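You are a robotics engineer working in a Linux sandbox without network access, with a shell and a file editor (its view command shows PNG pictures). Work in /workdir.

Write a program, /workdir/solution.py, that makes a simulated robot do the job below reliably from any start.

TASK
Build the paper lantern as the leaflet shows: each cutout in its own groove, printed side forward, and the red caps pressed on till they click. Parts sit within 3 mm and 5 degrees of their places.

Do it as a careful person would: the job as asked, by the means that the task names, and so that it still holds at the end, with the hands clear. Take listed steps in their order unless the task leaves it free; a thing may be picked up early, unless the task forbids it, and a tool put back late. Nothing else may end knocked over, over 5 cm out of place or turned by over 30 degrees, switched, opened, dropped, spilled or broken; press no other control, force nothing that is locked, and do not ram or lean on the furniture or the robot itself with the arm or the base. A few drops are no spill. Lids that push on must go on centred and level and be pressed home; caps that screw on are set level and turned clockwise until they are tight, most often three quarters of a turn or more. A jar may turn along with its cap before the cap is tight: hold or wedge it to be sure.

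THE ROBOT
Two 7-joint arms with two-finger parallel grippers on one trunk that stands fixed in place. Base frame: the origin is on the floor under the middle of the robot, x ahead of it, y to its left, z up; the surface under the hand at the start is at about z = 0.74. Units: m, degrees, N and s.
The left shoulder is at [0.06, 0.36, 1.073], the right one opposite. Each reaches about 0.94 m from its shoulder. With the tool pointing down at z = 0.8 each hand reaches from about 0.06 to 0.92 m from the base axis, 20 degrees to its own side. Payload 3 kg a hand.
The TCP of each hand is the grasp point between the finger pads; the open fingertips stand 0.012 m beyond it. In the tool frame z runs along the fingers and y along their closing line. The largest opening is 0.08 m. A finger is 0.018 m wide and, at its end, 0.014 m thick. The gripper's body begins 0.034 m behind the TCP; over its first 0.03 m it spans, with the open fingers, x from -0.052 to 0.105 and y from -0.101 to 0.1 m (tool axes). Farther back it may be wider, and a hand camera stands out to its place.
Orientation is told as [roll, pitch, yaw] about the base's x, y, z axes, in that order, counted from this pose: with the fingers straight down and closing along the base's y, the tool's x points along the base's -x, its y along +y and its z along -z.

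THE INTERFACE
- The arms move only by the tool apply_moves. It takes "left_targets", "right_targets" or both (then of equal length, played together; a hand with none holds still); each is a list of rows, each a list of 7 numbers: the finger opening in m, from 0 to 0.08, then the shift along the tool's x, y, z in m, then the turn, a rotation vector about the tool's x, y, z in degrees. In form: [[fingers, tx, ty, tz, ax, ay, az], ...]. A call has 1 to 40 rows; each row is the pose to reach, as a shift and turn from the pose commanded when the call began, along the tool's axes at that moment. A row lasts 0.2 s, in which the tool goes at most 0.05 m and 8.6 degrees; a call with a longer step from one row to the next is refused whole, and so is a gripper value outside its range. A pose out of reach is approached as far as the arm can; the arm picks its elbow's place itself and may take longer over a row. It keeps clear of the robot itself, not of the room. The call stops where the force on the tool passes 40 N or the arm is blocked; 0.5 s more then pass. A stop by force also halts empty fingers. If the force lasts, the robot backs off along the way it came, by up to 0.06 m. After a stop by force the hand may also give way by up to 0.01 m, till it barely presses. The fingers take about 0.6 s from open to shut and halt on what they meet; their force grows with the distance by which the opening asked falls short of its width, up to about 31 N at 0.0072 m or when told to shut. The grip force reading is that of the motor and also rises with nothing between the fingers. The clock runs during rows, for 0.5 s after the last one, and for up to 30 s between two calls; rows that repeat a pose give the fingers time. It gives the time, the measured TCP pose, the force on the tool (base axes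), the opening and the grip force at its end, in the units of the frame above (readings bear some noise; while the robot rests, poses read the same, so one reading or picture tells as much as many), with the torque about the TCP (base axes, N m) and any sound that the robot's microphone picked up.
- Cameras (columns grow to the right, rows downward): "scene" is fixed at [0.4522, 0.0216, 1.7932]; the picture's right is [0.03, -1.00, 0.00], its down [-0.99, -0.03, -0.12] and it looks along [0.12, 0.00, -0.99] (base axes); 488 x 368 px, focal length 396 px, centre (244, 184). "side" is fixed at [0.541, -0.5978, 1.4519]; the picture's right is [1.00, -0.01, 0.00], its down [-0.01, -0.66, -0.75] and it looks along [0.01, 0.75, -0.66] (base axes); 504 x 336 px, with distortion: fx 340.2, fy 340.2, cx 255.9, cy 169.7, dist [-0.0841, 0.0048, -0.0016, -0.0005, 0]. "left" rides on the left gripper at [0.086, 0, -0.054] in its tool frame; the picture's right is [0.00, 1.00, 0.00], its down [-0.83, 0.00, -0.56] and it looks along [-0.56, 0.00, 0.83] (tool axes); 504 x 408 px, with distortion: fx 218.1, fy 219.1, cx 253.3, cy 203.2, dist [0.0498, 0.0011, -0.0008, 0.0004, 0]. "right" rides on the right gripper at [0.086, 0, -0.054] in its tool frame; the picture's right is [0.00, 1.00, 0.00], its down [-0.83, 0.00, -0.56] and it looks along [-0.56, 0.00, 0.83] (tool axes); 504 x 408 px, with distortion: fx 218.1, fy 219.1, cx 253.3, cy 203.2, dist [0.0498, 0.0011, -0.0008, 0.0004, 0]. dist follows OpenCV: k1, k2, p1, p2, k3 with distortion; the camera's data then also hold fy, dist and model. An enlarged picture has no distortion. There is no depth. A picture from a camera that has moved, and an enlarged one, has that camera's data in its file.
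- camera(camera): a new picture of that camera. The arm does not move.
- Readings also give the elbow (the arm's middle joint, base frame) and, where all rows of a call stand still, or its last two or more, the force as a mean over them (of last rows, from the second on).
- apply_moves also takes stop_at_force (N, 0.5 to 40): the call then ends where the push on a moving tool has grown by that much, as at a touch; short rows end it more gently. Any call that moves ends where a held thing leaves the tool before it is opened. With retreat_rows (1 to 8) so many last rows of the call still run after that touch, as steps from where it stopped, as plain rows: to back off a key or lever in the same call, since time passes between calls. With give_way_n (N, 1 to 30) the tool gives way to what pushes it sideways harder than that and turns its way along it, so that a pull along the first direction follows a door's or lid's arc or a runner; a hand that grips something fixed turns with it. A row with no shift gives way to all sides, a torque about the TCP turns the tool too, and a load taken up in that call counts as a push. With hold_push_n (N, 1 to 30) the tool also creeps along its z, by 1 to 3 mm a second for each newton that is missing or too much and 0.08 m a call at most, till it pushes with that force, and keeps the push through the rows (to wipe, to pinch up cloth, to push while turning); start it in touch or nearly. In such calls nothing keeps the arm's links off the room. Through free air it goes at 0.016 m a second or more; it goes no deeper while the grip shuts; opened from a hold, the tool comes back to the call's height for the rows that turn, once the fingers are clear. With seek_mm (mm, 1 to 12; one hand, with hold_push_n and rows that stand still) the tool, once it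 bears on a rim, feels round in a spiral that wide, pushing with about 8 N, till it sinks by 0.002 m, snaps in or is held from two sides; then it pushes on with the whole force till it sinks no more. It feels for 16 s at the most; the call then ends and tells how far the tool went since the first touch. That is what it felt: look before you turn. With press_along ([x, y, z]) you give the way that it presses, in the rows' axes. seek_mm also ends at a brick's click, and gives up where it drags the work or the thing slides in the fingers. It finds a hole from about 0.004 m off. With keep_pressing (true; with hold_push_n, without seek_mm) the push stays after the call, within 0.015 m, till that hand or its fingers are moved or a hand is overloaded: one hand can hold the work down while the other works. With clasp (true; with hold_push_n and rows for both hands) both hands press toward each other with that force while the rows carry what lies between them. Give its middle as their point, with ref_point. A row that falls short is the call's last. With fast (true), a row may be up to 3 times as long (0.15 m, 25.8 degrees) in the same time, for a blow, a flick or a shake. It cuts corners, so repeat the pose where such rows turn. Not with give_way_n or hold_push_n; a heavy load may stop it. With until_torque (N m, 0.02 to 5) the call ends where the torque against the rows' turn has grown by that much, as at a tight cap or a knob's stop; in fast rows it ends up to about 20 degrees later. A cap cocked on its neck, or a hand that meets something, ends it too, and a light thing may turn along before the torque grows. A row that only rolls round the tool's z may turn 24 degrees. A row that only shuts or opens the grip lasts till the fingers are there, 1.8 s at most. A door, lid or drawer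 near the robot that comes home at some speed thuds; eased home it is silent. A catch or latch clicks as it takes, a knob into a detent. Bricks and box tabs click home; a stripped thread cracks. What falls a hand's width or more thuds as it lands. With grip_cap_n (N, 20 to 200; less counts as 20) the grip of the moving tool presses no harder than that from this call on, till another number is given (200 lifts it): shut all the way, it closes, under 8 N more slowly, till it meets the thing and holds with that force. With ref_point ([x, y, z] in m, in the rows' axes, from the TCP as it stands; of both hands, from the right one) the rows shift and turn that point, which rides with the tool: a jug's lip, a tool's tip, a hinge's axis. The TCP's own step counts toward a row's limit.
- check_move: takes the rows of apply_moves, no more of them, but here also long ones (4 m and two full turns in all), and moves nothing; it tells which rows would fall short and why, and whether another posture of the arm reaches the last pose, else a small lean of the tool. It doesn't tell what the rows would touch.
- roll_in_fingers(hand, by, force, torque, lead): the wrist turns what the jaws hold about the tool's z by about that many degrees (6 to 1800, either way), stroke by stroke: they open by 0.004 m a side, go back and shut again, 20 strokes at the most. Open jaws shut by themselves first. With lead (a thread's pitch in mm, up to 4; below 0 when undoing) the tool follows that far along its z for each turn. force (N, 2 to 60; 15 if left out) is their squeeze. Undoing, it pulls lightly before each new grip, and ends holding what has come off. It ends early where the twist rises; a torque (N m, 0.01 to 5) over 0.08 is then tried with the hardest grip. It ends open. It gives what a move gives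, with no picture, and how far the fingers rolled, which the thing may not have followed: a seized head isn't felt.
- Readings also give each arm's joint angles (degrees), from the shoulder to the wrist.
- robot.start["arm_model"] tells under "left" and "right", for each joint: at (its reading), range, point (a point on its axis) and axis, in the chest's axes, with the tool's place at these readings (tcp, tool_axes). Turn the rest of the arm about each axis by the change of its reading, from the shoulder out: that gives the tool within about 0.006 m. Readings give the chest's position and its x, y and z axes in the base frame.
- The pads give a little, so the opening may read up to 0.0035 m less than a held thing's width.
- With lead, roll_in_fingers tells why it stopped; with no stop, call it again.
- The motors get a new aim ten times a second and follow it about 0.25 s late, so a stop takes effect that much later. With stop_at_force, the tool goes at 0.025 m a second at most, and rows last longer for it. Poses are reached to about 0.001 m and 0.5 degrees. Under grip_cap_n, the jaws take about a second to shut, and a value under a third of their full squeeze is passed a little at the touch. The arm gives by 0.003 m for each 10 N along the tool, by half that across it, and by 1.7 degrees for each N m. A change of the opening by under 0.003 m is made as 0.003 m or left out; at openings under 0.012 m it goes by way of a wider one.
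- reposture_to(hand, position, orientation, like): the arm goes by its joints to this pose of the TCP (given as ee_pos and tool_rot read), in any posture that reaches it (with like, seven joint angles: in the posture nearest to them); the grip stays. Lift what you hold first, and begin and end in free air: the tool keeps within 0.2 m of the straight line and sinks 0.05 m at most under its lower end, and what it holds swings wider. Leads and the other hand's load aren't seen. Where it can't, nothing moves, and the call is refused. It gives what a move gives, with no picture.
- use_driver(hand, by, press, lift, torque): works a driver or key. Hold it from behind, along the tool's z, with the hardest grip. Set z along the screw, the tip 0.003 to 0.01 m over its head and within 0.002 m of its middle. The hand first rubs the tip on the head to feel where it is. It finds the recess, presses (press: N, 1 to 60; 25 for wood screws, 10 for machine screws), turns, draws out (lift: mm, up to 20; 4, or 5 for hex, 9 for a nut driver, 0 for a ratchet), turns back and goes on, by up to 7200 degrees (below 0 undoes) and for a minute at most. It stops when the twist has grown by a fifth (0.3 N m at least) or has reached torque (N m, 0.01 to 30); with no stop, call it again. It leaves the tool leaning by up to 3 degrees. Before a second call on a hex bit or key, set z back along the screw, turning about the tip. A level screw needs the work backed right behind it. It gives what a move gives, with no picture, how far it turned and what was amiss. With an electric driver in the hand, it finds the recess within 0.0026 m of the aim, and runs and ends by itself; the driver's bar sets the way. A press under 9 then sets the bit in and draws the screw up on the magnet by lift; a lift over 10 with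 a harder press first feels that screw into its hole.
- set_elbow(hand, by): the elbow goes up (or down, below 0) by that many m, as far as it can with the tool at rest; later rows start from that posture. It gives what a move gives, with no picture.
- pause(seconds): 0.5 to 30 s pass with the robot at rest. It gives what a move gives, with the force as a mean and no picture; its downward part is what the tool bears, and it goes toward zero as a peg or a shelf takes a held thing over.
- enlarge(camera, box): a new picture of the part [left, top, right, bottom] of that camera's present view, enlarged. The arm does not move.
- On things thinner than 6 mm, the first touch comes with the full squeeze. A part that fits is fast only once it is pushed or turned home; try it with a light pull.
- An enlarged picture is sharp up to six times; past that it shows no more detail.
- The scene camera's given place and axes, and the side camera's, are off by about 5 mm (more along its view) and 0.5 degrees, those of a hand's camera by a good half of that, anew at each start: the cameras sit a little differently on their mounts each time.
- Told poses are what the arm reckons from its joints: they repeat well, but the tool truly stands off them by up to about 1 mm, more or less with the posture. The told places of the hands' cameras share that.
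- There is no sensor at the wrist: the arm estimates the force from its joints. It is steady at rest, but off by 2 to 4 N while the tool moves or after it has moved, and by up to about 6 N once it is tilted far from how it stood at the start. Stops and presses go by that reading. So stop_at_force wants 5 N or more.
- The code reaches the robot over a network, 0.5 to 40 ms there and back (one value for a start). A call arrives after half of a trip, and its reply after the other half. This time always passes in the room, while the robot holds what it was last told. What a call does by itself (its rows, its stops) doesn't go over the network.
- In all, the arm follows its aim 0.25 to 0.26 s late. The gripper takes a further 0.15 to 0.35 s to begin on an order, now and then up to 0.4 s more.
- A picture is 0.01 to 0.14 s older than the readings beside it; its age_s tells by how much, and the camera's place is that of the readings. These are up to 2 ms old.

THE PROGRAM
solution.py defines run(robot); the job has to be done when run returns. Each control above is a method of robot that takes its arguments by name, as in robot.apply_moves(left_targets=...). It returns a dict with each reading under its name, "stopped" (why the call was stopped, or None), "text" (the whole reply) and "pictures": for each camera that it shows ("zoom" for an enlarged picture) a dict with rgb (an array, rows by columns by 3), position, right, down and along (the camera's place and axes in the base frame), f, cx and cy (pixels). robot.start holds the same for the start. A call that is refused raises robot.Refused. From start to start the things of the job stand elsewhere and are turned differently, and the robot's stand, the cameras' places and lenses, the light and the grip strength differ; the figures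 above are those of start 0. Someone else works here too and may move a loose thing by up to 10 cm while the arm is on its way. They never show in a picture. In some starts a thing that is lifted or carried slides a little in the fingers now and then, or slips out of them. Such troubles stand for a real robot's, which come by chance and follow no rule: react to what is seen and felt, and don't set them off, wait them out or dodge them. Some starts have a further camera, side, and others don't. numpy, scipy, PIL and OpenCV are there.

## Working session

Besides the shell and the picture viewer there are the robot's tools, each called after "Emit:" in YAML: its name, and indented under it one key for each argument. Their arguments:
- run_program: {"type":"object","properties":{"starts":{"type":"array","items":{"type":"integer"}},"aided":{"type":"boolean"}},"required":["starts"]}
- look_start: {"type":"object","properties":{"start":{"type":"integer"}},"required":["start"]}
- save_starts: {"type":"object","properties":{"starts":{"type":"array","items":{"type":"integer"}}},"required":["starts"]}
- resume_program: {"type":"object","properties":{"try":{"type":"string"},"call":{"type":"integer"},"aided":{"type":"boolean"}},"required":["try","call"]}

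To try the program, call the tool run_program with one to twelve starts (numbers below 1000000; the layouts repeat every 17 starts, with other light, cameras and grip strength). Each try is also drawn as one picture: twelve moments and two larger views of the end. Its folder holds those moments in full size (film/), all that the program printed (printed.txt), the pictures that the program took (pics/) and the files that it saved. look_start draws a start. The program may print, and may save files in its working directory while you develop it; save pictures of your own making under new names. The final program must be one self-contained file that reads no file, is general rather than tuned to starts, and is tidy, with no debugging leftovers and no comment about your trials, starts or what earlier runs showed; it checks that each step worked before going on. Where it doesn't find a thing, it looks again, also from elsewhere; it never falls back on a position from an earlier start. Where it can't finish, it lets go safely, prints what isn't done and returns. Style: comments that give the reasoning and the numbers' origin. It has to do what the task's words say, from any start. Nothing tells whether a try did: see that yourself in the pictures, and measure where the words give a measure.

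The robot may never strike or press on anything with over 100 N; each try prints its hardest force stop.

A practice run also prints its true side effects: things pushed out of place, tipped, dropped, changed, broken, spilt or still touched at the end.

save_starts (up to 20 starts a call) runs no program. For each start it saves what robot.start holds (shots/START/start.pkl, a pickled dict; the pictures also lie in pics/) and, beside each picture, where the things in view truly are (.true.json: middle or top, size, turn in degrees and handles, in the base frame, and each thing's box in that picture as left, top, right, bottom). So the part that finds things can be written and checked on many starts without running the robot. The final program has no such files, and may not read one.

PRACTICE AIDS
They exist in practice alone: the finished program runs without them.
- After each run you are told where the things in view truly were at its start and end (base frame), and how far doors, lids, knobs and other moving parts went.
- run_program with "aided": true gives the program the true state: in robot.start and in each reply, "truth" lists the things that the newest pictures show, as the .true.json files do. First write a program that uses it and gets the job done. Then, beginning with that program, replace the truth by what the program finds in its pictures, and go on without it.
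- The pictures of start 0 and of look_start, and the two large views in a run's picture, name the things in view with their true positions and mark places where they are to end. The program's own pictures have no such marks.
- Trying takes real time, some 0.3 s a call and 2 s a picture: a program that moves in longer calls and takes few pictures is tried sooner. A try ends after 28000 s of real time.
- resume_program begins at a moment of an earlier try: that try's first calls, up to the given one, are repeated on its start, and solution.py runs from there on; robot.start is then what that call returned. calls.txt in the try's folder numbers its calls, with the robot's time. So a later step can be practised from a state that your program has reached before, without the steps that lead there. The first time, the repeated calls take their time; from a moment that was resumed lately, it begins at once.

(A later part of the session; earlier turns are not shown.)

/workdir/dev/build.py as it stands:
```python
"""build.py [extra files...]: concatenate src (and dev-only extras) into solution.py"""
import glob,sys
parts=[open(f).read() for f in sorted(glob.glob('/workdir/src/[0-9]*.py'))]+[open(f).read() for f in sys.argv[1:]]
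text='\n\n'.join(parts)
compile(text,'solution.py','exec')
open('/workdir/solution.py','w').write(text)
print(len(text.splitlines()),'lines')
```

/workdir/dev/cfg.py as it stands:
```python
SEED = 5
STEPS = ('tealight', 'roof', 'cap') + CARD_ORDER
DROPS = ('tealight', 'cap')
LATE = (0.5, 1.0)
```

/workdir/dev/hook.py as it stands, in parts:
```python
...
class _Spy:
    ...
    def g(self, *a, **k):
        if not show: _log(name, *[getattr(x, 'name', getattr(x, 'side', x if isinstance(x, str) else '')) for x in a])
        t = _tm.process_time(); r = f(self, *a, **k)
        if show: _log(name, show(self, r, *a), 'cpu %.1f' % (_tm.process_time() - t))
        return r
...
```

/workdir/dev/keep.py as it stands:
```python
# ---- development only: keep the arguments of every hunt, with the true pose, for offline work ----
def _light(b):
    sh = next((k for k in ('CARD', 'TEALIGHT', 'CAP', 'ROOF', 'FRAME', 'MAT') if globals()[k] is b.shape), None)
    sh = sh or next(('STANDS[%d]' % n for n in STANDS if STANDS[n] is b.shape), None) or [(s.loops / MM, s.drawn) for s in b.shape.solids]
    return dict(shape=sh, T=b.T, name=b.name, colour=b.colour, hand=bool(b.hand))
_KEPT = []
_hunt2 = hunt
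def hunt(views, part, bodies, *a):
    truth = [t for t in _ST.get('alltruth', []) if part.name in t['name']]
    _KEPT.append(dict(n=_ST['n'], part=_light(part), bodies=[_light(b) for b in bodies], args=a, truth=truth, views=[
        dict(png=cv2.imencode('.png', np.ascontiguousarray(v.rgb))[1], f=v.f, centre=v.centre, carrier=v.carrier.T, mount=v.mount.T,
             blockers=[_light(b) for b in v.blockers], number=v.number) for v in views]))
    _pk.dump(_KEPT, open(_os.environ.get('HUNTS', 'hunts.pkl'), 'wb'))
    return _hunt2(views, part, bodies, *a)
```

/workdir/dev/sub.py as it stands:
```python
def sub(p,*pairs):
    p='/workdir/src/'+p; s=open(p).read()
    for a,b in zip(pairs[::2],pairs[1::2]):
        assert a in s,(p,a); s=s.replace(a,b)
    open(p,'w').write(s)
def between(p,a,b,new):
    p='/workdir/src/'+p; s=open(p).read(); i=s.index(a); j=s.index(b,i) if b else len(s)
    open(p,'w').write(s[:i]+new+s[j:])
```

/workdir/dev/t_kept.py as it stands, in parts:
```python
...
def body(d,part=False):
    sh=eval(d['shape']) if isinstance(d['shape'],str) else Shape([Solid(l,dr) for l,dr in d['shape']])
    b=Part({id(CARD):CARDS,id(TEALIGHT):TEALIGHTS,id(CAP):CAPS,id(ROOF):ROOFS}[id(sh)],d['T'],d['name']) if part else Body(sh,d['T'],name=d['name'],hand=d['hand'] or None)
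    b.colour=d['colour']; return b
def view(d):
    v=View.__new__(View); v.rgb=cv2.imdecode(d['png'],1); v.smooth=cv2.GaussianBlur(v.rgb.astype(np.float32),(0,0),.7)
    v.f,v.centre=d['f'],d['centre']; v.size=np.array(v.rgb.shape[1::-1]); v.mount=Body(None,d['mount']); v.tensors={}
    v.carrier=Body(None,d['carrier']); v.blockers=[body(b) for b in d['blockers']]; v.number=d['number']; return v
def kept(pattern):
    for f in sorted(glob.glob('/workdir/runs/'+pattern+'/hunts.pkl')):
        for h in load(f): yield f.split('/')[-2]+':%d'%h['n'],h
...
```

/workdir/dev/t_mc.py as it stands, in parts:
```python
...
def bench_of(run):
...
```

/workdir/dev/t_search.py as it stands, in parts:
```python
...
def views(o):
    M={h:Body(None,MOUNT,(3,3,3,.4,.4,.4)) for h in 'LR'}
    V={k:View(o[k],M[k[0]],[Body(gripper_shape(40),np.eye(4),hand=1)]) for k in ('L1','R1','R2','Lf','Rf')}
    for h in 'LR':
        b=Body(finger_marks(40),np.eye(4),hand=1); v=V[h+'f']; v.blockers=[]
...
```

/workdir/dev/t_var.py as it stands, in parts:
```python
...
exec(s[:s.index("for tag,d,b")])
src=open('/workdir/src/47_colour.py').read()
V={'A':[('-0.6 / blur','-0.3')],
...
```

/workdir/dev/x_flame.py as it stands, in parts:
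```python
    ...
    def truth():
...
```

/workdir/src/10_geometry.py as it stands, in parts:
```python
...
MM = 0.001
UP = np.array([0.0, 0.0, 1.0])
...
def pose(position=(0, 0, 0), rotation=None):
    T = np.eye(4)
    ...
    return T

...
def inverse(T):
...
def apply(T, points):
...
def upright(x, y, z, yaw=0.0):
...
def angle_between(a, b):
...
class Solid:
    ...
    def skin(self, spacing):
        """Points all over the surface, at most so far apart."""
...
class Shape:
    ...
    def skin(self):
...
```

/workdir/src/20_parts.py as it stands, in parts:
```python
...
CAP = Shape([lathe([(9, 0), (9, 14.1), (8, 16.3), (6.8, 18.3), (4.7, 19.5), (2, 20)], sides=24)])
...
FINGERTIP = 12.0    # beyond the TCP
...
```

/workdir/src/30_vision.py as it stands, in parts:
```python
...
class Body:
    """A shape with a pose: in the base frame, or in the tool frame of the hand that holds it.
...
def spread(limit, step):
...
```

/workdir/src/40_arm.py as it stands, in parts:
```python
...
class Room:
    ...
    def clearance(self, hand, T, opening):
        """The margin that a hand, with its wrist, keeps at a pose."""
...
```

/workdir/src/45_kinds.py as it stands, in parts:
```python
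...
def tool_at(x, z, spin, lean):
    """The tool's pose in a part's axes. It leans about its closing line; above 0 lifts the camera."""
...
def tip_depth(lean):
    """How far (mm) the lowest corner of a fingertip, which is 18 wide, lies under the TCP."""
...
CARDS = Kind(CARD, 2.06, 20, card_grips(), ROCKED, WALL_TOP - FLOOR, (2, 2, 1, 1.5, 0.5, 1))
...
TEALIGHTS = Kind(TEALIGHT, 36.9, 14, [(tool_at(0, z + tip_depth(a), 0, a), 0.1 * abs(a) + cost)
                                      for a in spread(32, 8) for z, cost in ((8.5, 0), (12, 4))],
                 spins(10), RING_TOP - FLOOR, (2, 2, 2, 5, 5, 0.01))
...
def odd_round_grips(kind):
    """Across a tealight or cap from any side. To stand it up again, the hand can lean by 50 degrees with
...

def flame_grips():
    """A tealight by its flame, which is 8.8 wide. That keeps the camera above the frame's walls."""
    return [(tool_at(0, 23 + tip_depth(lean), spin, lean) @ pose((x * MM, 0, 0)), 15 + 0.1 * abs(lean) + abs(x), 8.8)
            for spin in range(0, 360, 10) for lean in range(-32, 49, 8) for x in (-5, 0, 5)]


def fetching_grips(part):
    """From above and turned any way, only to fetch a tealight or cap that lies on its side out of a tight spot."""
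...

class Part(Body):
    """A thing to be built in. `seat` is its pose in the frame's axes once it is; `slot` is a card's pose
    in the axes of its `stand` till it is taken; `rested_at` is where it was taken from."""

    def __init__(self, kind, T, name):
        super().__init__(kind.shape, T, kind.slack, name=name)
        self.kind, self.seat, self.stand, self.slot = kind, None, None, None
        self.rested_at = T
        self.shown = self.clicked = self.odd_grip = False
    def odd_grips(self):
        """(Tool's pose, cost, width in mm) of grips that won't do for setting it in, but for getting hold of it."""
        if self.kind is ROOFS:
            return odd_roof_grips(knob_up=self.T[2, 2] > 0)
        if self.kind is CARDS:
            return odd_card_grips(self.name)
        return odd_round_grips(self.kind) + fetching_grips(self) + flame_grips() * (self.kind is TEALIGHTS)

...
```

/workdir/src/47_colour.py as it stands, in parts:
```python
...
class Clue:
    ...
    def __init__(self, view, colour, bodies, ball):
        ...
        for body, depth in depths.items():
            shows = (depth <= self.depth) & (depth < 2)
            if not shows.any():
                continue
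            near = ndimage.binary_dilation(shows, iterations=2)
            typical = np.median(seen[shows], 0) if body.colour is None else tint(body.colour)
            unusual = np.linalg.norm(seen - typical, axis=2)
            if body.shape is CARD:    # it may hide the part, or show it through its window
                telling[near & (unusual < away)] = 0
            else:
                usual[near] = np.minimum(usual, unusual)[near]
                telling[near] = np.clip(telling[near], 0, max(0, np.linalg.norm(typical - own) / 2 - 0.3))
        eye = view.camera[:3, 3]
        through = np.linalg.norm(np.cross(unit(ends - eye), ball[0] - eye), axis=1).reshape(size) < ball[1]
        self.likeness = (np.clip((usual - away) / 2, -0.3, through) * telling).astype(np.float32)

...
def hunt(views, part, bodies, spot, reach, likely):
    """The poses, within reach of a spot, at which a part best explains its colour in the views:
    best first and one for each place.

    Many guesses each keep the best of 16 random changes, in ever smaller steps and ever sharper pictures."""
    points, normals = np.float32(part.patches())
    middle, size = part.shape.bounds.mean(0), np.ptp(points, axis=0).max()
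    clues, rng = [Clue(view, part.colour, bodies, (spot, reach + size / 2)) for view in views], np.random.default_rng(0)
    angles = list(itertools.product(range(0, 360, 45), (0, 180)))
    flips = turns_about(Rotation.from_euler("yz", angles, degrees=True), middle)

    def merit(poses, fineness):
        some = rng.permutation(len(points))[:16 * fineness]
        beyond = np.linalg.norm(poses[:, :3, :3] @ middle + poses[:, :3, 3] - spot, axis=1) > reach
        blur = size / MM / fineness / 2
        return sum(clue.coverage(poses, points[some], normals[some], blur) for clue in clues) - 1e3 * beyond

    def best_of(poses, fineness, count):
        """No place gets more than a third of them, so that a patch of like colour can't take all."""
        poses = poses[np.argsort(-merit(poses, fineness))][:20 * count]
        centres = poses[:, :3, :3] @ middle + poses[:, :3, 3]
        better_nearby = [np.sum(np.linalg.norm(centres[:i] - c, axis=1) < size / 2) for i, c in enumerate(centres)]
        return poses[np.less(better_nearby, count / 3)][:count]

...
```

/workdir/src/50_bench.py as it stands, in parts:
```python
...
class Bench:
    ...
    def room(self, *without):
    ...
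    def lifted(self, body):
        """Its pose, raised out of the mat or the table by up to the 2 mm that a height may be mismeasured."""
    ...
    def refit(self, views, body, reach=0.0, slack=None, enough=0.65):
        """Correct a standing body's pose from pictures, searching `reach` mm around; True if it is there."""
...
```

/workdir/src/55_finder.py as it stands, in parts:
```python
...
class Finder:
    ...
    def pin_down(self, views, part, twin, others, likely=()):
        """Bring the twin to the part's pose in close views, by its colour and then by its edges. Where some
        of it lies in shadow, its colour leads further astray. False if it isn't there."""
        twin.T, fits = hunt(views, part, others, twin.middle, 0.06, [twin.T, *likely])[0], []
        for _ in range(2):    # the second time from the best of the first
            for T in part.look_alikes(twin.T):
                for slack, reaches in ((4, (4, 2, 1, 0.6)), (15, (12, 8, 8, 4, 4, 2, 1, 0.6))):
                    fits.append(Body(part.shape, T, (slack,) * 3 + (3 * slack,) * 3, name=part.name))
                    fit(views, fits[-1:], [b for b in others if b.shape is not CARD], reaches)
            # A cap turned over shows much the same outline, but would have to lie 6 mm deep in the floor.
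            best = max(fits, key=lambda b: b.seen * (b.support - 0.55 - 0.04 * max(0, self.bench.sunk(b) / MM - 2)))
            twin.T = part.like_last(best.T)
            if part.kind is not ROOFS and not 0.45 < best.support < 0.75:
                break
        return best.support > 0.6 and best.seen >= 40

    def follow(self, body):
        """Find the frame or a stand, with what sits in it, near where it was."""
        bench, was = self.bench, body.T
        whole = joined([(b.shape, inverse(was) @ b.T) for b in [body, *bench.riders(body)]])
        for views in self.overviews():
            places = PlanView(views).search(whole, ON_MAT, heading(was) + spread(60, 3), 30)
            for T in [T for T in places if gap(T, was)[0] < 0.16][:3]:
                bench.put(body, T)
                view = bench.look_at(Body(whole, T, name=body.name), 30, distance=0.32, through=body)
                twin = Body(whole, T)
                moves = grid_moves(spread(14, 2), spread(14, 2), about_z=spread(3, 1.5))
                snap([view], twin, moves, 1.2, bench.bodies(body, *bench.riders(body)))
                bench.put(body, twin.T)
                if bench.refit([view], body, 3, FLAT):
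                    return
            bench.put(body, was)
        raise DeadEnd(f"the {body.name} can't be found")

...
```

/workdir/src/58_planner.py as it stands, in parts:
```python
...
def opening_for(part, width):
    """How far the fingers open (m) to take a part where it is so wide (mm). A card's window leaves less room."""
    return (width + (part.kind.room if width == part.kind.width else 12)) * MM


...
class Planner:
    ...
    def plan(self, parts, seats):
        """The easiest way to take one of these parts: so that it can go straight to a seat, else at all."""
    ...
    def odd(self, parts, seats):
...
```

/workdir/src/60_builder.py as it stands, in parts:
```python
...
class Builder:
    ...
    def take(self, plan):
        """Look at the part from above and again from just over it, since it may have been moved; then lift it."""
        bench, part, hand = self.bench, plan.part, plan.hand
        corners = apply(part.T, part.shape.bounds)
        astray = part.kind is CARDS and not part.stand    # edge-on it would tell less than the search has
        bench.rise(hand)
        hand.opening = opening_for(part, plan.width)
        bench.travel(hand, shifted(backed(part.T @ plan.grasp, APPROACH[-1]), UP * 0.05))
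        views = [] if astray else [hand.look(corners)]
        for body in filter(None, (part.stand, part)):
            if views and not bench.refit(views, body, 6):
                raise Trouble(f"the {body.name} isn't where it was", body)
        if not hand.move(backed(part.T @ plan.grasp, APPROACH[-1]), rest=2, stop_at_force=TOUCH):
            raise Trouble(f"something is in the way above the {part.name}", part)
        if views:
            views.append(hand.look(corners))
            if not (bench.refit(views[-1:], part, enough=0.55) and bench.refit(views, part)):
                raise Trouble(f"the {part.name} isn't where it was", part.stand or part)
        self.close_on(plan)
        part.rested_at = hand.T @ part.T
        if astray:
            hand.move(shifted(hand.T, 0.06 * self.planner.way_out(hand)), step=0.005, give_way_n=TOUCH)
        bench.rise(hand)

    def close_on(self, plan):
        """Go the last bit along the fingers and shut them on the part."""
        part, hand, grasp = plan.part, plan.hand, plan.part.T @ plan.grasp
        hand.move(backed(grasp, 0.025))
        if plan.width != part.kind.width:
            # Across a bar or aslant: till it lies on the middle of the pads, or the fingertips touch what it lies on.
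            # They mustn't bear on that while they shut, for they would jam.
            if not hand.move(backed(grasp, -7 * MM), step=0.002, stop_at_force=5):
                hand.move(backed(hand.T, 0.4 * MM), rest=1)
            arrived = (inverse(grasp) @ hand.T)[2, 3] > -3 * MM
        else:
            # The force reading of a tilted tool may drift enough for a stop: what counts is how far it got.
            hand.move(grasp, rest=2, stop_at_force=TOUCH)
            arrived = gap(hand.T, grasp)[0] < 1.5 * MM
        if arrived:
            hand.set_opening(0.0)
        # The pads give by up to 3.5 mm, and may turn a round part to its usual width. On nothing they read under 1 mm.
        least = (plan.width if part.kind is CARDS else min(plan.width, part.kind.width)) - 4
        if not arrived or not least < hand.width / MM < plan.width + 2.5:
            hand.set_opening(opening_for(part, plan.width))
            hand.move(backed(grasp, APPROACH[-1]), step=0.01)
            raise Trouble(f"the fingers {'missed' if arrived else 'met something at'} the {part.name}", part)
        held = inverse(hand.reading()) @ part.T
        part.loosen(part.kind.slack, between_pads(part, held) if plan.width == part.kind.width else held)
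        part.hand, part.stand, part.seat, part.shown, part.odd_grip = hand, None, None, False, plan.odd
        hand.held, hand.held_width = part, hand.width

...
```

```bash
cd /workdir && cat > dev/t_hunt3.py <<'E'
"""wide hunts with the present code: distance of the best three from where the part was in the end. args: half, names"""
exec(open('/workdir/dev/t_kept.py').read())
runs=sorted({os.path.dirname(f).split('/')[-1] for f in glob.glob('/workdir/runs/*/hunts.pkl')})
REF={'034_start112':(.556,-.026,.759)}
jobs=[]
for run in runs:
    H=[h for n,h in kept(run)]; seen=[]
    for i,h in enumerate(H):
        if len(h['args'])!=3 or h['args'][1]<.16 or i+1>=len(H): continue
        if sys.argv[2:] and h['part']['name'] not in sys.argv[2:]: continue
        sh=eval(h['part']['shape']); ref=apply(H[i+1]['args'][2][0],sh.bounds.mean(0))
        later=[g for g in H[i+1:] if g['part']['name']==h['part']['name']]
        if h['truth'] and not any(h['truth']==t for t in seen):
            ref=min((np.array(t['centre']) for t in h['truth']),key=lambda c:np.linalg.norm(c-h['args'][0])); seen.append(h['truth'])
        elif h['truth'] and h['args'][1]<.2 and any(np.linalg.norm(np.array(t['centre'])-ref)<.01 for t in h['truth']): continue
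        jobs.append((run,h,np.array(REF.get(run,ref))))
for run,h,ref in jobs[int(sys.argv[1])::2]:
    part=body(h['part'],True); V=[view(v) for v in h['views']]; B=[body(b) for b in h['bodies']]
    R=hunt(V,part,B,*h['args'])
    print('%s:%d %s r%.2f z%.0f '%(run,h['n'],part.name,h['args'][1],ref[2]*1000)+' '.join('%4.0f'%(np.linalg.norm(apply(T,part.shape.bounds.mean(0))-ref)*1000) for T in R),flush=True)
E
ls runs/*/hunts.pkl | wc -l; export OMP_NUM_THREADS=1 OPENBLAS_NUM_THREADS=1; (python dev/t_hunt3.py 0 > /tmp/h0_old.txt 2>&1 &); timeout 560 python dev/t_hunt3.py 1 > /tmp/h1_old.txt 2>&1; sleep 10; cat /tmp/h?_old.txt | wc -l;  cat /tmp/h?_old.txt | sort | awk '$5>12'
```

```text
35
128
025_start2:75 tealight r0.17 z759  394  363  376
026_start12:217 roof r0.17 z897   20  130  254
026_start12:613 cap r0.17 z749  333  332  275
026_start3:152 roof r0.17 z882   25  123  306
026_start6:165 tealight r0.17 z759   15  118  129
026_start6:218 roof r0.17 z761   26  156  148
027_start0:76 roof r0.17 z763   22  122  224
027_start11:80 roof r0.17 z763   23  120  255
027_start4:80 roof r0.17 z763   25  107  271
034_start112:123 tealight r0.70 z759  398  408  396
034_start112:136 tealight r0.70 z759  390  389   82
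034_start112:152 tealight r0.70 z759  374  389  392
034_start112:169 tealight r0.17 z759  187  206  208
034_start112:202 tealight r0.70 z759  399  220  266
034_start112:221 tealight r0.70 z759  391  388   82
034_start112:237 tealight r0.70 z759  374  391  392
034_start112:254 tealight r0.17 z759  189  208  209
034_start112:288 tealight r0.70 z759  399  400  396
034_start112:301 tealight r0.70 z759  391  391  386
034_start112:307 tealight r0.70 z759  376  390  394
034_start112:87 tealight r0.17 z759  208  189  209
037_start13:121 tealight r0.17 z781  108  100   96
037_start6:126 tealight r0.17 z781   13   20   69
037_start6:443 cap r0.17 z758  183  173  127
037_start6:471 cap r0.70 z758  427  434  442
037_start6:75 tealight r0.17 z785   13   29   12
```

```bash
cd /workdir && python - <<'E'
exec(open('dev/sub.py').read())
sub('47_colour.py',
'''                telling[near & (unusual < away)] = 0''','''                telling[near & (unusual < away + 2)] = 0''',
'''    middle, size = part.shape.bounds.mean(0), np.ptp(points, axis=0).max()
''','''    middle, size = part.shape.bounds.mean(0), np.ptp(points, axis=0).max()
    place = max(size / 2, 0.03)
''',
'''np.linalg.norm(centres[:i] - c, axis=1) < size / 2)''','''np.linalg.norm(centres[:i] - c, axis=1) < place)''')
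E
export OMP_NUM_THREADS=1 OPENBLAS_NUM_THREADS=1; (python dev/t_hunt3.py 0 > /tmp/h0_new.txt 2>&1 &); timeout 560 python dev/t_hunt3.py 1 > /tmp/h1_new.txt 2>&1; sleep 10; join <(cat /tmp/h?_old.txt | sort) <(cat /tmp/h?_new.txt | sort | awk '{print $1,"|",$5,$6,$7}') | awk '($5>12 || $9>12) && $1 !~ /034_start112/'
```

```text
025_start2:75 tealight r0.17 z759 394 363 376 | 394 377 360
026_start12:217 roof r0.17 z897 20 130 254 | 20 131 168
026_start12:276 roof r0.30 z937 0 104 252 | 134 2 265
026_start12:318 roof r0.30 z981 0 149 275 | 162 346 248
026_start12:330 roof r0.30 z961 0 105 366 | 25 154 249
026_start12:390 roof r0.30 z918 0 226 137 | 241 3 348
026_start12:404 roof r0.30 z947 0 103 365 | 35 227 364
026_start12:464 roof r0.30 z982 0 176 153 | 101 152 154
026_start12:542 roof r0.30 z989 0 151 220 | 18 146 220
026_start12:613 cap r0.17 z749 333 332 275 | 298 276 251
026_start3:152 roof r0.17 z882 25 123 306 | 25 121 242
026_start6:165 tealight r0.17 z759 15 118 129 | 14 103 151
026_start6:218 roof r0.17 z761 26 156 148 | 26 155 146
027_start0:76 roof r0.17 z763 22 122 224 | 20 123 131
027_start11:80 roof r0.17 z763 23 120 255 | 22 122 265
027_start4:80 roof r0.17 z763 25 107 271 | 25 106 132
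037_start13:121 tealight r0.17 z781 108 100 96 | 108 87 283
037_start6:126 tealight r0.17 z781 13 20 69 | 13 67 60
037_start6:443 cap r0.17 z758 183 173 127 | 3 175 126
037_start6:471 cap r0.70 z758 427 434 442 | 421 444 399
037_start6:75 tealight r0.17 z785 13 29 12 | 14 37 24
```

```bash
cd /workdir && python - <<'E'
exec(open('dev/sub.py').read())
between('45_kinds.py','def flame_grips():','class Part(Body):','''def pinches(part):
    """From above at any turn, lean, height and offset, only to fetch a tealight or cap out of a tight spot.
    The pads have to meet it at two places that face each other, and not just with their rims."""
    points = np.vstack([apply(part.T, solid.skin(MM)) for solid in part.shape.solids])
    under = np.r_[apply(part.T, (0, 0, 10 * MM))[:2], points[:, 2].min()]
    heights, grips = np.arange(1.5, np.ptp(points[:, 2]) / MM - 5, 3), []
    for yaw, lean, aside, height in itertools.product(range(0, 360, 15), range(-30, 61, 10), spread(8, 4), heights):
        T = upright(*under, yaw) @ tool_at(aside, height + tip_depth(lean), 0, lean)
        x, y, z = (apply(inverse(T), points) / MM).T
        swept, on_pads = (np.abs(x) < 10) & (z < FINGERTIP + 1), (np.abs(x) < 7) & (z > -3) & (z < FINGERTIP - 2)
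        if not on_pads.any() or (width := np.ptp(y[on_pads])) < max(8, np.ptp(y[swept]) - 0.6):
            continue
        low, high = y[on_pads].min(), y[on_pads].max()
        one, other = (np.c_[x, z][on_pads & (np.abs(y - face) < 0.3)] for face in (low, high))
        if np.linalg.norm(one[:, None] - other, axis=2).min() < width / 4:    # well within the angle of friction
            # Taken aslant or by a thin tip, where it is wider than usual, it may shoot out of the fingers.
            cost = 15 + 0.1 * abs(lean) + 0.3 * (abs(aside) + height) + 3 * max(0, width - part.kind.width)
            grips.append((inverse(part.T) @ T @ pose((0, (low + high) / 2 * MM, 0)), cost, width))
    return grips


''')
sub('45_kinds.py','odd_round_grips(self.kind) + fetching_grips(self) + flame_grips() * (self.kind is TEALIGHTS)','odd_round_grips(self.kind) + pinches(self)')
sub('58_planner.py','''    """How far the fingers open (m) to take a part where it is so wide (mm). A card's window leaves less room."""
    return (width + (part.kind.room if width == part.kind.width else 12)) * MM''',
'''    """How far the fingers open (m) to take a part where it is so wide (mm). A card's window or a tight spot
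    leaves less room than usual."""
    return (width + (part.kind.room if width == part.kind.width else 12 if part.kind is CARDS else 6)) * MM''')
sub('60_builder.py','''        if plan.width != part.kind.width:
            # Across a bar or aslant: till it lies on the middle of the pads, or the fingertips touch what it lies on.''',
'''        if part.kind is CARDS and plan.width != CARDS.width:
            # Across a bar: till it lies on the middle of the pads, or the fingertips touch what it lies on.''')
sub('60_builder.py','''        for body in filter(None, (part.stand, part)):
            if views and not bench.refit(views, body, 6):
''','''        for body in filter(None, (part.stand, part)):
            if views and not bench.refit(views, body, 6) and not plan.odd:
''','''            if not (bench.refit(views[-1:], part, enough=0.55) and bench.refit(views, part)):
''','''            if not (bench.refit(views[-1:], part, enough=0.55) and bench.refit(views, part) or plan.odd):
''','''        """Look at the part from above and again from just over it, since it may have been moved; then lift it."""
''','''        """Look at the part from above and again from just over it, since it may have been moved; then lift it.
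        One that needs an odd grip may not show from there, but has just been searched for."""
''')
sub('55_finder.py','''            # A cap turned over shows much the same outline, but would have to lie 6 mm deep in the floor.
            best = max(fits, key=lambda b: b.seen * (b.support - 0.55 - 0.04 * max(0, self.bench.sunk(b) / MM - 2)))
''','''            best = max(fits, key=self.credit)
''','''    def follow(self, body):''','''    def credit(self, body):
        """How much speaks for a fitted pose. A cap shows much the same outline however it is turned,
        but it can't lie deep in the floor, and it mostly stands or lies level."""
        tilt = angle_between(body.T[:3, 2], UP)
        aslant = body.shape is CAP and min(tilt, abs(tilt - 90)) > 10
        sunk = max(0, self.bench.sunk(body) / MM - 2)
        return (np.sqrt(body.seen) if body.shape is CAP else body.seen) * (body.support - 0.55 - 0.04 * sunk - 0.08 * aslant)

    def follow(self, body):''')
E
cat > dev/t_tight.py <<'E'
"""plans for parts at the poses that pin_down gives, from kept hunts: run:n ..."""
_argv=__import__('sys').argv; __name__='x'
exec(open('/workdir/dev/t_mc.py').read())
for job in _argv[1:]:
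    run,n=job.split(':'); h=next(h for k,h in kept(run) if h['n']==int(n))
    B=bench_of('034_start117'); b=B.bench; part=body(h['part'],True); V=[view(v) for v in h['views']]
    O=[body(d,d['shape'] in ('CARD','TEALIGHT','CAP','ROOF')) for d in h['bodies']]
    b.parts=[o for o in O if isinstance(o,Part)]+[part]; b.stands=[o for o in O if o.name=='stand']
    for o in O:
        if o.name in ('mat','frame',''): setattr(b,o.name or 'keep_out',o)
    twin=Body(part.shape,h['args'][2][0]); ok=B.finder.pin_down(V,part,twin,O,h['args'][2][1:]); part.T=b.lifted(twin)
    t=time.time(); P=pinches(part); t1=time.time()-t
    p=B.planner.odd([part],pins if part.name=='cap' else rings)
    print(job,ok,(part.middle*1000).round(),'tilt %.0f'%angle_between(part.T[:3,2],UP),len(P),'%.1fs %.1fs'%(t1,time.time()-t),p and (p.hand.side,round(p.width,1),(p.grasp[:3,3]*1000).round(1),'tool tilt %.0f'%angle_between((part.T@p.grasp)[:3,2],-UP),'closing/axis %.0f'%angle_between(p.grasp[:3,1],UP), b.room(part).clearance(p.hand,part.T@p.grasp,opening_for(part,p.width))),flush=True)
E
export OMP_NUM_THREADS=1 OPENBLAS_NUM_THREADS=1; (python dev/t_tight.py 037_start112:416 037_start117:411 037_start6:514 037_start6:530 > /tmp/t0.txt 2>&1 &); python dev/t_tight.py 037_start8:79 037_start8:192 037_start1:109 2>&1 | tail -5; sleep 20; cat /tmp/t0.txt
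```

```text
037_start8:79 True [669. 140. 780.] tilt 91 3288 2.4s 26.5s ('right', np.float64(42.4), array([ 1.7,  3.2, 15.4]), 'tool tilt 20', 'closing/axis 151', 2)
037_start8:192 True [658. 173. 780.] tilt 92 3073 2.4s 26.5s ('left', np.float64(43.0), array([ 0.5,  6.5, 16.4]), 'tool tilt 20', 'closing/axis 24', 4)
037_start1:109 True [566.  20. 780.] tilt 90 3242 2.4s 24.7s ('left', np.float64(21.2), array([ 1.2, 25. , 10.2]), 'tool tilt 0', 'closing/axis 177', 4)
037_start112:416 True [686. 172. 873.] tilt 49 2185 0.9s 13.3s ('left', np.float64(17.9), array([ 1. , 10.3, 18.8]), 'tool tilt 10', 'closing/axis 90', 8)
037_start117:411 True [589.  65. 874.] tilt 135 1945 0.8s 11.6s ('right', np.float64(18.4), array([ 7.6,  1.2, -3.4]), 'tool tilt 0', 'closing/axis 83', 8)
037_start6:514 True [708.  19. 759.] tilt 7 3203 0.8s 29.7s ('right', np.float64(18.0), array([-0.7, -2.7, 24.4]), 'tool tilt 50', 'closing/axis 94', 2)
037_start6:530 True [707.  19. 758.] tilt 3 3558 0.9s 32.2s ('right', np.float64(17.5), array([-0.6, -0.4, 24.7]), 'tool tilt 50', 'closing/axis 88', 2)
```

```bash
cd /workdir && python - <<'E'
exec(open('dev/sub.py').read())
between('55_finder.py','    def credit(self, body):','    def follow(self, body):','''    def credit(self, body):
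        """How much speaks for a fitted pose. Nothing lies deep in the floor. A cap shows much the same
        outline however it is turned, and more of it from beneath, but it mostly stands or lies level."""
        surplus = body.support - 0.55 - 0.04 * max(0, self.bench.sunk(body) / MM - 2)
        if body.shape is not CAP:
            return body.seen * surplus
        tilt = angle_between(body.T[:3, 2], UP)
        return np.sqrt(body.seen) * (surplus - 0.08 * (min(tilt, abs(tilt - 90)) > 10))

''')
E
cat > dev/t_pin3.py <<'E'
"""pin_down on kept close hunts against the truth. args: half, names"""
exec(open('/workdir/dev/t_kept.py').read())
jobs=[(n,h) for n,h in kept('*') if len(h['args'])==3 and h['args'][1]<.1 and h['part']['name'] in sys.argv[2:]]
for n,h in jobs[int(sys.argv[1])::2]:
    part=body(h['part'],True); V=[view(v) for v in h['views']]; B=[body(b) for b in h['bodies']]; likely=h['args'][2]
    bench=Bench.__new__(Bench); bench.mat=next(b for b in B if b.name=='mat'); twin=Body(part.shape,likely[0])
    ok=Finder(bench).pin_down(V,part,twin,B,likely[1:])
    t=min(h['truth'],key=lambda t:np.linalg.norm(t['centre']-twin.middle),default=None)
    print(n,int(ok),(twin.middle*1000).round(),'tilt %.0f'%angle_between(twin.T[:3,2],UP),t and ('| true tilt %s off %.0f'%(t['tilt'],1000*np.linalg.norm(t['centre']-twin.middle))),flush=True)
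E
export OMP_NUM_THREADS=1 OPENBLAS_NUM_THREADS=1; (python dev/t_pin3.py 0 cap > /tmp/t0.txt 2>&1 &); timeout 560 python dev/t_pin3.py 1 cap > /tmp/t1.txt 2>&1; sleep 10; sort /tmp/t0.txt /tmp/t1.txt
```

```text
026_start12:623 1 [777.  -1. 763.] tilt 152 | true tilt 0 off 205
026_start12:633 0 [783.  -2. 760.] tilt 94 | true tilt 0 off 207
026_start12:647 1 [ 449. -119.  750.] tilt 91 | true tilt 90 off 20
026_start12:694 1 [ 449. -119.  750.] tilt 91 | true tilt 90 off 20
026_start12:723 1 [478. 236. 750.] tilt 90 | true tilt 90 off 2
026_start3:209 1 [577.  27. 772.] tilt 0 | true tilt 0 off 1
026_start4:245 1 [695. -76. 757.] tilt 89 | true tilt 90 off 2
026_start6:293 1 [ 720. -159.  757.] tilt 90 | true tilt 90 off 2
031_start3:349 1 [ 596. -322.  758.] tilt 0 None
031_start3:383 1 [ 595. -322.  758.] tilt 0 None
031_start3:395 1 [ 595. -322.  758.] tilt 0 None
033_start108:333 1 [570. -67. 750.] tilt 1 None
033_start110:286 1 [ 775. -213.  758.] tilt 1 None
034_start117:351 1 [502.  -2. 750.] tilt 90 None
034_start117:369 1 [502.  -2. 750.] tilt 91 None
034_start117:387 1 [502.  -2. 750.] tilt 90 None
034_start119:328 1 [ 611. -102.  759.] tilt 3 None
037_start112:416 1 [686. 172. 873.] tilt 49 | true tilt 49 off 1
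037_start112:452 1 [687. 172. 873.] tilt 48 | true tilt 49 off 1
037_start112:464 1 [687. 172. 873.] tilt 48 | true tilt 49 off 1
037_start117:411 1 [589.  65. 874.] tilt 135 | true tilt 135 off 1
037_start117:447 1 [588.  64. 875.] tilt 134 | true tilt 135 off 3
037_start117:461 1 [589.  64. 873.] tilt 135 | true tilt 135 off 1
037_start13:375 1 [682. 129. 885.] tilt 0 | true tilt 0 off 1
037_start13:425 1 [682. 129. 885.] tilt 0 | true tilt 0 off 1
037_start1:524 1 [664. -75. 883.] tilt 1 | true tilt 0 off 1
037_start1:571 1 [ 583. -183.  759.] tilt 1 | true tilt 0 off 84
037_start1:598 1 [ 583. -183.  759.] tilt 1 | true tilt 0 off 1
037_start6:450 0 [591.  52. 852.] tilt 7 | true tilt 0 off 151
037_start6:456 0 [547.  47. 863.] tilt 64 | true tilt 0 off 163
037_start6:462 0 [632.  64. 867.] tilt 93 | true tilt 0 off 139
037_start6:514 1 [708.  19. 757.] tilt 7 | true tilt 0 off 3
037_start6:530 1 [707.  19. 758.] tilt 3 | true tilt 0 off 2
037_start8:769 1 [624.  88. 874.] tilt 69 | true tilt 67 off 1
```

```bash
cd /workdir && awk 'length>120' src/*.py; python dev/build.py dev/hook.py dev/keep.py dev/cfg.py dev/slip.py && python -c "import ast;ast.parse(open('solution.py').read())"
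```

```text
2416 lines
```

Emit:
run_program:
  starts: [112,117,6,8]
  aided: true

```text
start 112: the program ran to its end; ended at 1420 s after 665 calls; force stops 0; side effects: lantern cap0 on the floor; picture: runs/038_start112/film.png
truly, at the start (base frame, m): lantern frame middle [0.692, 0.12, 0.815], turned -90.0 degrees; gate cutout middle [0.785, -0.1, 0.806], turned -90.0 degrees; fir cutout middle [0.745, 0.34, 0.806], turned -90.0 degrees; village cutout middle [0.825, -0.1, 0.806], turned -90.0 degrees; forest cutout middle [0.825, 0.34, 0.806], turned -90.0 degrees; mountain cutout middle [0.745, -0.1, 0.806], turned -90.0 degrees; star cutout middle [0.787, 0.34, 0.806], turned -90.0 degrees; diffuser sheet middle [0.865, 0.34, 0.806], turned -90.0 degrees; roof frame middle [0.566, 0.349, 0.762], turned -154.0 degrees; battery tealight middle [0.472, -0.048, 0.759], turned -124.0 degrees; battery tealight middle [0.64, -0.069, 0.767], turned 146.0 degrees; pin cap middle [0.476, -0.182, 0.75], turned -9.0 degrees; pin cap middle [0.736, -0.268, 0.758], turned -101.0 degrees; project board middle [0.74, 0.12, 0.744], turned -90.0 degrees; card stand middle [0.805, 0.34, 0.764], turned -90.0 degrees; card stand middle [0.785, -0.1, 0.764], turned -90.0 degrees
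truly, at the end (base frame, m): lantern frame middle [0.692, 0.12, 0.815], turned -90.0 degrees; gate cutout middle [0.618, 0.12, 0.814], turned -90.0 degrees; fir cutout middle [0.633, 0.121, 0.814], turned -90.0 degrees; village cutout middle [0.648, 0.119, 0.814], turned -90.0 degrees; forest cutout middle [0.664, 0.121, 0.814], turned -90.0 degrees; mountain cutout middle [0.678, 0.12, 0.814], turned -90.0 degrees; star cutout middle [0.693, 0.12, 0.814], turned -90.0 degrees; diffuser sheet middle [0.708, 0.121, 0.814], turned -90.0 degrees; roof frame middle [0.663, 0.12, 0.882], turned -90.0 degrees; battery tealight middle [0.751, 0.163, 0.781], turned -104.0 degrees; battery tealight middle [0.751, 0.078, 0.781], turned 143.0 degrees; pin cap middle [0.288, -0.203, 0.009], turned 65.0 degrees; pin cap middle [0.663, 0.037, 0.883], turned -74.0 degrees; napkin middle [0.443, -0.619, 0.761], its own corners [[0.454, -0.574, 0.74], [0.497, -0.665, 0.747], [0.377, -0.732, 0.74], [0.33, -0.566, 0.74]], 35% lying open
A setback: the tealight slipped out of the fingers.
A setback: the tealight isn't where it was.
A setback: the tealight slipped out of the fingers.
A setback: the tealight slipped out of the fingers.
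A setback: the cap slipped out of the fingers.
A setback: the cap slipped out of the fingers.
A setback: the cap can't be found.
A setback: the cap can't be found.
A setback: the cap can't be found.
The lantern is built.

start 117: the program ran to its end; ended at 1770 s after 898 calls; force stops 0; side effects: none; picture: runs/038_start117/film.png
truly, at the start (base frame, m): lantern frame middle [0.642, 0.12, 0.815], turned -90.0 degrees; gate cutout middle [0.735, -0.1, 0.806], turned -90.0 degrees; fir cutout middle [0.695, 0.34, 0.806], turned -90.0 degrees; village cutout middle [0.775, -0.1, 0.806], turned -90.0 degrees; forest cutout middle [0.775, 0.34, 0.806], turned -90.0 degrees; mountain cutout middle [0.695, -0.1, 0.806], turned -90.0 degrees; star cutout middle [0.737, 0.34, 0.806], turned -90.0 degrees; diffuser sheet middle [0.815, 0.34, 0.806], turned -90.0 degrees; roof frame middle [0.546, 0.39, 0.763], turned -116.0 degrees; battery tealight middle [0.607, -0.09, 0.767], turned -102.0 degrees; battery tealight middle [0.516, -0.167, 0.764], turned 28.0 degrees; pin cap middle [0.517, -0.098, 0.75], turned 105.0 degrees; pin cap middle [0.727, -0.213, 0.758], turned 143.0 degrees; project board middle [0.69, 0.12, 0.744], turned -90.0 degrees; card stand middle [0.735, -0.1, 0.764], turned -90.0 degrees; card stand middle [0.755, 0.34, 0.764], turned -90.0 degrees
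truly, at the end (base frame, m): lantern frame middle [0.642, 0.12, 0.815], turned -90.0 degrees; gate cutout middle [0.568, 0.12, 0.814], turned -90.0 degrees; fir cutout middle [0.583, 0.121, 0.814], turned -90.0 degrees; village cutout middle [0.598, 0.121, 0.814], turned -90.0 degrees; forest cutout middle [0.613, 0.121, 0.814], turned -90.0 degrees; mountain cutout middle [0.628, 0.121, 0.814], turned -90.0 degrees; star cutout middle [0.643, 0.121, 0.814], turned -90.0 degrees; diffuser sheet middle [0.658, 0.12, 0.814], turned -90.0 degrees; roof frame middle [0.613, 0.12, 0.882], turned -90.0 degrees; battery tealight middle [0.7, 0.078, 0.781], turned -47.0 degrees; battery tealight middle [0.702, 0.161, 0.781], turned 111.0 degrees; pin cap middle [0.613, 0.203, 0.883], turned 136.0 degrees; pin cap middle [0.473, -0.216, 0.75], turned -39.0 degrees; napkin middle [0.393, -0.619, 0.761], its own corners [[0.404, -0.574, 0.74], [0.447, -0.665, 0.747], [0.327, -0.732, 0.74], [0.28, -0.566, 0.74]], 35% lying open
A setback: the tealight slipped out of the fingers.
A setback: the tealight slipped out of the fingers.
A setback: the tealight can't be made out in the fingers.
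A setback: the tealight had to be set down to be taken anew.
A setback: the tealight slipped out of the fingers.
A setback: the tealight had to be set down to be taken anew.
A setback: the tealight slipped out of the fingers.
A setback: the cap slipped out of the fingers.
A setback: the cap slipped out of the fingers.
A setback: the fingers met something at the cap.
A setback: the fingers met something at the cap.
A setback: the fingers met something at the cap.
A setback: the fingers met something at the cap.
A setback: the fingers met something at the cap.
A setback: the fingers met something at the cap.
A setback: the fingers met something at the cap.
A setback: the fingers met something at the cap.
A setback: the cap had to be set down to be taken anew.
The lantern is built.

start 6: the program ran to its end; ended at 1492 s after 691 calls; force stops 0; side effects: none; picture: runs/038_start6/film.png
truly, at the start (base frame, m): lantern frame middle [0.6, 0.103, 0.815], turned 12.0 degrees; gate cutout middle [0.785, -0.15, 0.806], turned -90.0 degrees; fir cutout middle [0.745, 0.29, 0.806], turned -90.0 degrees; village cutout middle [0.825, -0.15, 0.806], turned -90.0 degrees; forest cutout middle [0.825, 0.29, 0.806], turned -90.0 degrees; mountain cutout middle [0.745, -0.15, 0.806], turned -90.0 degrees; star cutout middle [0.787, 0.29, 0.806], turned -90.0 degrees; diffuser sheet middle [0.865, 0.29, 0.806], turned -90.0 degrees; roof frame middle [0.556, 0.315, 0.761], turned 9.0 degrees; battery tealight middle [0.493, -0.074, 0.759], turned -54.0 degrees; battery tealight middle [0.47, -0.147, 0.759], turned -172.0 degrees; pin cap middle [0.569, -0.068, 0.75], turned -47.0 degrees; pin cap middle [0.764, -0.273, 0.758], turned -31.0 degrees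; card stand middle [0.805, 0.29, 0.764], turned -90.0 degrees; project board middle [0.74, 0.07, 0.744], turned -90.0 degrees; card stand middle [0.785, -0.15, 0.764], turned -90.0 degrees
truly, at the end (base frame, m): lantern frame middle [0.6, 0.103, 0.815], turned 12.0 degrees; gate cutout middle [0.615, 0.03, 0.814], turned 12.0 degrees; fir cutout middle [0.611, 0.045, 0.814], turned 12.0 degrees; village cutout middle [0.609, 0.06, 0.814], turned 12.0 degrees; forest cutout middle [0.605, 0.075, 0.814], turned 12.0 degrees; mountain cutout middle [0.603, 0.089, 0.814], turned 12.0 degrees; star cutout middle [0.599, 0.104, 0.814], turned 12.0 degrees; diffuser sheet middle [0.863, 0.289, 0.806], turned -89.0 degrees; roof frame middle [0.606, 0.075, 0.882], turned 11.0 degrees; battery tealight middle [0.547, 0.153, 0.781], turned -26.0 degrees; battery tealight middle [0.629, 0.169, 0.781], turned -53.0 degrees; pin cap middle [0.687, 0.091, 0.883], turned -35.0 degrees; pin cap middle [0.702, 0.026, 0.758], turned -4.0 degrees; napkin middle [0.443, -0.669, 0.761], its own corners [[0.453, -0.625, 0.74], [0.496, -0.715, 0.747], [0.377, -0.782, 0.74], [0.33, -0.616, 0.74]], 35% lying open
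A setback: the tealight slipped out of the fingers.
A setback: the tealight slipped out of the fingers.
A setback: the diffuser slipped out of the fingers.
A setback: the diffuser can't be found.
A setback: the diffuser can't be found.
A setback: the diffuser can't be found.
A setback: the forest caught 89 mm short of its seat.
A setback: the forest caught 88 mm short of its seat.
A setback: the cap slipped out of the fingers.
A setback: neither hand can get hold of the cap.
A setback: neither hand can get hold of the cap.
A setback: neither hand can get hold of the cap.
The lantern is built.

start 8: the program ran to its end; ended at 1006 s after 580 calls; force stops 0; side effects: none; picture: runs/038_start8/film.png
truly, at the start (base frame, m): lantern frame middle [0.642, 0.12, 0.815], turned -90.0 degrees; gate cutout middle [0.735, -0.1, 0.806], turned -90.0 degrees; fir cutout middle [0.695, 0.34, 0.806], turned -90.0 degrees; village cutout middle [0.775, -0.1, 0.806], turned -90.0 degrees; forest cutout middle [0.775, 0.34, 0.806], turned -90.0 degrees; mountain cutout middle [0.695, -0.1, 0.806], turned -90.0 degrees; star cutout middle [0.737, 0.34, 0.806], turned -90.0 degrees; diffuser sheet middle [0.815, 0.34, 0.806], turned -90.0 degrees; roof frame middle [0.507, 0.363, 0.762], turned -15.0 degrees; battery tealight middle [0.59, -0.213, 0.767], turned 59.0 degrees; battery tealight middle [0.457, -0.003, 0.759], turned 157.0 degrees; pin cap middle [0.463, -0.063, 0.75], turned -67.0 degrees; pin cap middle [0.708, -0.227, 0.758], turned -160.0 degrees; project board middle [0.69, 0.12, 0.744], turned -90.0 degrees; card stand middle [0.735, -0.1, 0.764], turned -90.0 degrees; card stand middle [0.755, 0.34, 0.764], turned -90.0 degrees
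truly, at the end (base frame, m): lantern frame middle [0.642, 0.12, 0.815], turned -90.0 degrees; gate cutout middle [0.568, 0.121, 0.814], turned -90.0 degrees; fir cutout middle [0.584, 0.121, 0.814], turned -90.0 degrees; village cutout middle [0.598, 0.12, 0.814], turned -90.0 degrees; forest cutout middle [0.613, 0.121, 0.814], turned -90.0 degrees; mountain cutout middle [0.628, 0.12, 0.814], turned -90.0 degrees; star cutout middle [0.643, 0.12, 0.814], turned -90.0 degrees; diffuser sheet middle [0.659, 0.12, 0.814], turned -90.0 degrees; roof frame middle [0.613, 0.12, 0.882], turned -90.0 degrees; battery tealight middle [0.702, 0.162, 0.781], turned 119.0 degrees; battery tealight middle [0.702, 0.078, 0.781], turned -92.0 degrees; pin cap middle [0.613, 0.203, 0.883], turned -37.0 degrees; pin cap middle [0.613, 0.037, 0.883], turned -124.0 degrees; napkin middle [0.393, -0.619, 0.761], its own corners [[0.404, -0.574, 0.74], [0.447, -0.665, 0.747], [0.327, -0.732, 0.74], [0.28, -0.566, 0.74]], 35% lying open
A setback: the tealight slipped out of the fingers.
A setback: the tealight had to be set down to be taken anew.
A setback: the tealight slipped out of the fingers.
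A setback: the forest slipped out of the fingers.
A setback: the forest slipped out of the fingers.
A setback: the cap slipped out of the fingers.
A setback: the cap had to be set down to be taken anew.
A setback: the cap slipped out of the fingers.
The lantern is built.
```

```bash
cd /workdir && python dev/sumry.py 038_start6 -v | sed -n '/diffuser slipped/,$p' | head -32 | cut -c1-170;  python dev/sumry.py 038_start117 -v | sed -n '/INSTALLED roof/,$p' | head -24 | cut -c1-170
```

```text
158 279.2 TROUBLE the diffuser slipped out of the fingers
165 291.3   hunt [161, 163, 165] diffuser [879 287 867]50 [598 119 813]0 cpu 3.9
171 304.9   hunt [167, 169, 171] diffuser [614 117 755]154 [543 118 790]170 [548 148 639]14 cpu 4.9
171 304.9   fit [167, 169, 171] diffuser 0.11/281 at [603.8 101.6 804.6] -88.9 tilt 158.0
181 327.6   hunt [175, 178, 181] diffuser [790 180 979]144 [881 294 888]102 [777 494 1003]47 cpu 4.6
188 344.9   hunt [184, 186, 188] diffuser [868 308 944]124 [598 119 813]0 cpu 3.7
188 344.9   fit [184, 186, 188] diffuser 0.22/446 at [912.3 300.6 971.6] -89.7 tilt 121.9
193 358.5   hunt [175, 178, 181, 190, 193] diffuser [783 218 1020]126 [834 288 966]58 [897 318 888]47 cpu 6.9
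199 378.0   hunt [175, 178, 181, 190, 193, 196, 199] diffuser [838 319 952]50 [875 301 884]46 [793 221 999]108 cpu 10.1
206 399.6   hunt [202, 204, 206] diffuser [872 314 939]58 [598 119 813]0 cpu 4.4
206 399.6   fit [202, 204, 206] diffuser 0.19/424 at [826.7 318.2 914.1] 90.1 tilt 61.8
208 407.4 TROUBLE the diffuser can't be found
214 416.9   hunt [210, 212, 214] diffuser [886 289 852]128 [598 119 813]0 cpu 3.6
220 428.8   hunt [216, 218, 220] diffuser [874 296 910]124 [598 119 813]0 cpu 3.9
220 428.8   fit [216, 218, 220] diffuser 0.29/424 at [909.1 298.0 945.9] -85.4 tilt 121.2
226 442.5   hunt [222, 224, 226] diffuser [616 118 756]16 [545 109 786]6 [601 60 825]111 cpu 4.4
226 442.5   fit [222, 224, 226] diffuser 0.11/271 at [654.4 113.4 704.7] -94.7 tilt 28.4
236 464.6   hunt [230, 233, 236] diffuser [747 142 1021]83 [787 201 976]156 [836 240 928]46 cpu 4.0
243 480.7   hunt [239, 241, 243] diffuser [862 279 951]57 [893 291 848]60 [598 119 813]0 cpu 4.3
243 480.7   fit [239, 241, 243] diffuser 0.28/405 at [819.1 286.5 921.8] -90.6 tilt 55.8
248 494.9   hunt [230, 233, 236, 245, 248] diffuser [778 218 1022]122 [829 283 974]59 [596 135 809]4 cpu 7.3
257 517.3   hunt [251, 253, 257] diffuser [565 142 758]35 [649 144 782]16 [462 196 932]84 cpu 5.0
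257 517.3   fit [251, 253, 257] diffuser 0.22/154 at [499.2 219.3 755.1] 143.2 tilt 67.2
264 535.6   hunt [230, 233, 236, 245, 248, 261, 264] diffuser [837 320 956]53 [782 210 1024]75 [880 307 888]69 cpu 9.6
271 556.7   hunt [267, 269, 271] diffuser [870 314 943]56 [890 291 854]54 [598 119 813]0 cpu 4.0
271 556.7   fit [267, 269, 271] diffuser 0.25/515 at [825.7 316.1 914.4] -90.7 tilt 56.5
273 564.0 TROUBLE the diffuser can't be found
279 573.5   hunt [275, 277, 279] diffuser [884 290 854]51 [598 119 813]0 cpu 4.0
285 586.0   hunt [281, 283, 285] diffuser [876 301 906]61 [598 119 813]0 cpu 4.3
285 586.0   fit [281, 283, 285] diffuser 0.30/454 at [830.4 302.3 880.8] 94.1 tilt 59.0
291 600.4   hunt [287, 289, 291] diffuser [621 126 758]26 [545 115 786]22 [561 -64 881]36 cpu 4.7
291 600.4   fit [287, 289, 291] diffuser 0.11/278 at [636.0 143.4 712.5] -95.5 tilt 26.9
498 918.8 INSTALLED roof
508 939.3  -> [613.8 36.8 925.6] F [-0.1 0.1 0.9] w 29.3 g 0 heard: thud
509 940.6 DROPPED cap row 6
510 940.6    truth [('pin cap', [0.517, -0.098, 0.75], 105.0, 0), ('pin cap', [0.459, -0.023, 0.749], 132.0, 90)]
518 953.0   hunt [513, 516, 518] cap [450 -1 771]36 [599 81 862]91 [593 160 872]110 cpu 5.0
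526 969.9   hunt [520, 522, 526] cap [440 -2 749]89 [613 204 883]0 [613 38 883]0 cpu 4.3
526 969.9   fit [520, 522, 526] cap 0.80/162 at [432.6 -8.5 749.3] 134.3 tilt 87.7
549 1016.3 INSTALLED cap
549 1016.3 plan cap right grasp [-0.9 5.3 5.2] lean 75 width 18 odd True tool tilt 13 cpu 11.8
559 1050.6 standing_place [474.1 -201.2 754.9][83.5 -144.1 11.1] tool tilt 15 part tilt 60 cpu 7.7
560 1062.5 -> [466.6 -165.2 932.4] F [-0.6 1.6 0.8] w 29.0 g 0 heard: thud
561 1063.6 DROPPED cap row 15
562 1063.6    truth [('pin cap', [0.613, 0.203, 0.883], 136.0, 0), ('pin cap', [0.429, -0.067, 0.749], 52.0, 90)]
569 1074.7   hunt [565, 567, 569] cap [429 -67 749]75 [445 -27 724]109 [613 38 883]0 cpu 3.6
579 1092.6   hunt [571, 575, 579] cap [429 -67 749]87 [445 -9 746]149 [613 38 883]0 cpu 4.1
579 1092.6   fit [571, 575, 579] cap 0.95/154 at [436.7 -72.8 750.2] -128.2 tilt 90.6
579 1092.6 plan cap right grasp [-1.7 9.7 11.4] lean 45 width 18 odd True tool tilt 46 cpu 10.6
591 1131.4 TROUBLE the fingers met something at the cap
606 1152.1   hunt [600, 603, 606] cap [429 -67 749]80 [442 -8 721]148 [613 38 883]0 cpu 3.8
616 1169.3   hunt [608, 612, 616] cap [429 -67 749]82 [449 -11 757]159 [613 38 883]0 cpu 3.9
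616 1169.3   fit [608, 612, 616] cap 0.95/162 at [436.7 -72.9 749.6] -127.3 tilt 89.0
616 1169.3 plan cap right grasp [4.5 5.4 8.6] lean 45 width 18 odd True tool tilt 44 cpu 10.1
628 1206.5 TROUBLE the fingers met something at the cap
643 1226.8   hunt [637, 640, 643] cap [429 -67 749]77 [444 -6 724]104 [613 38 883]0 cpu 3.3
```

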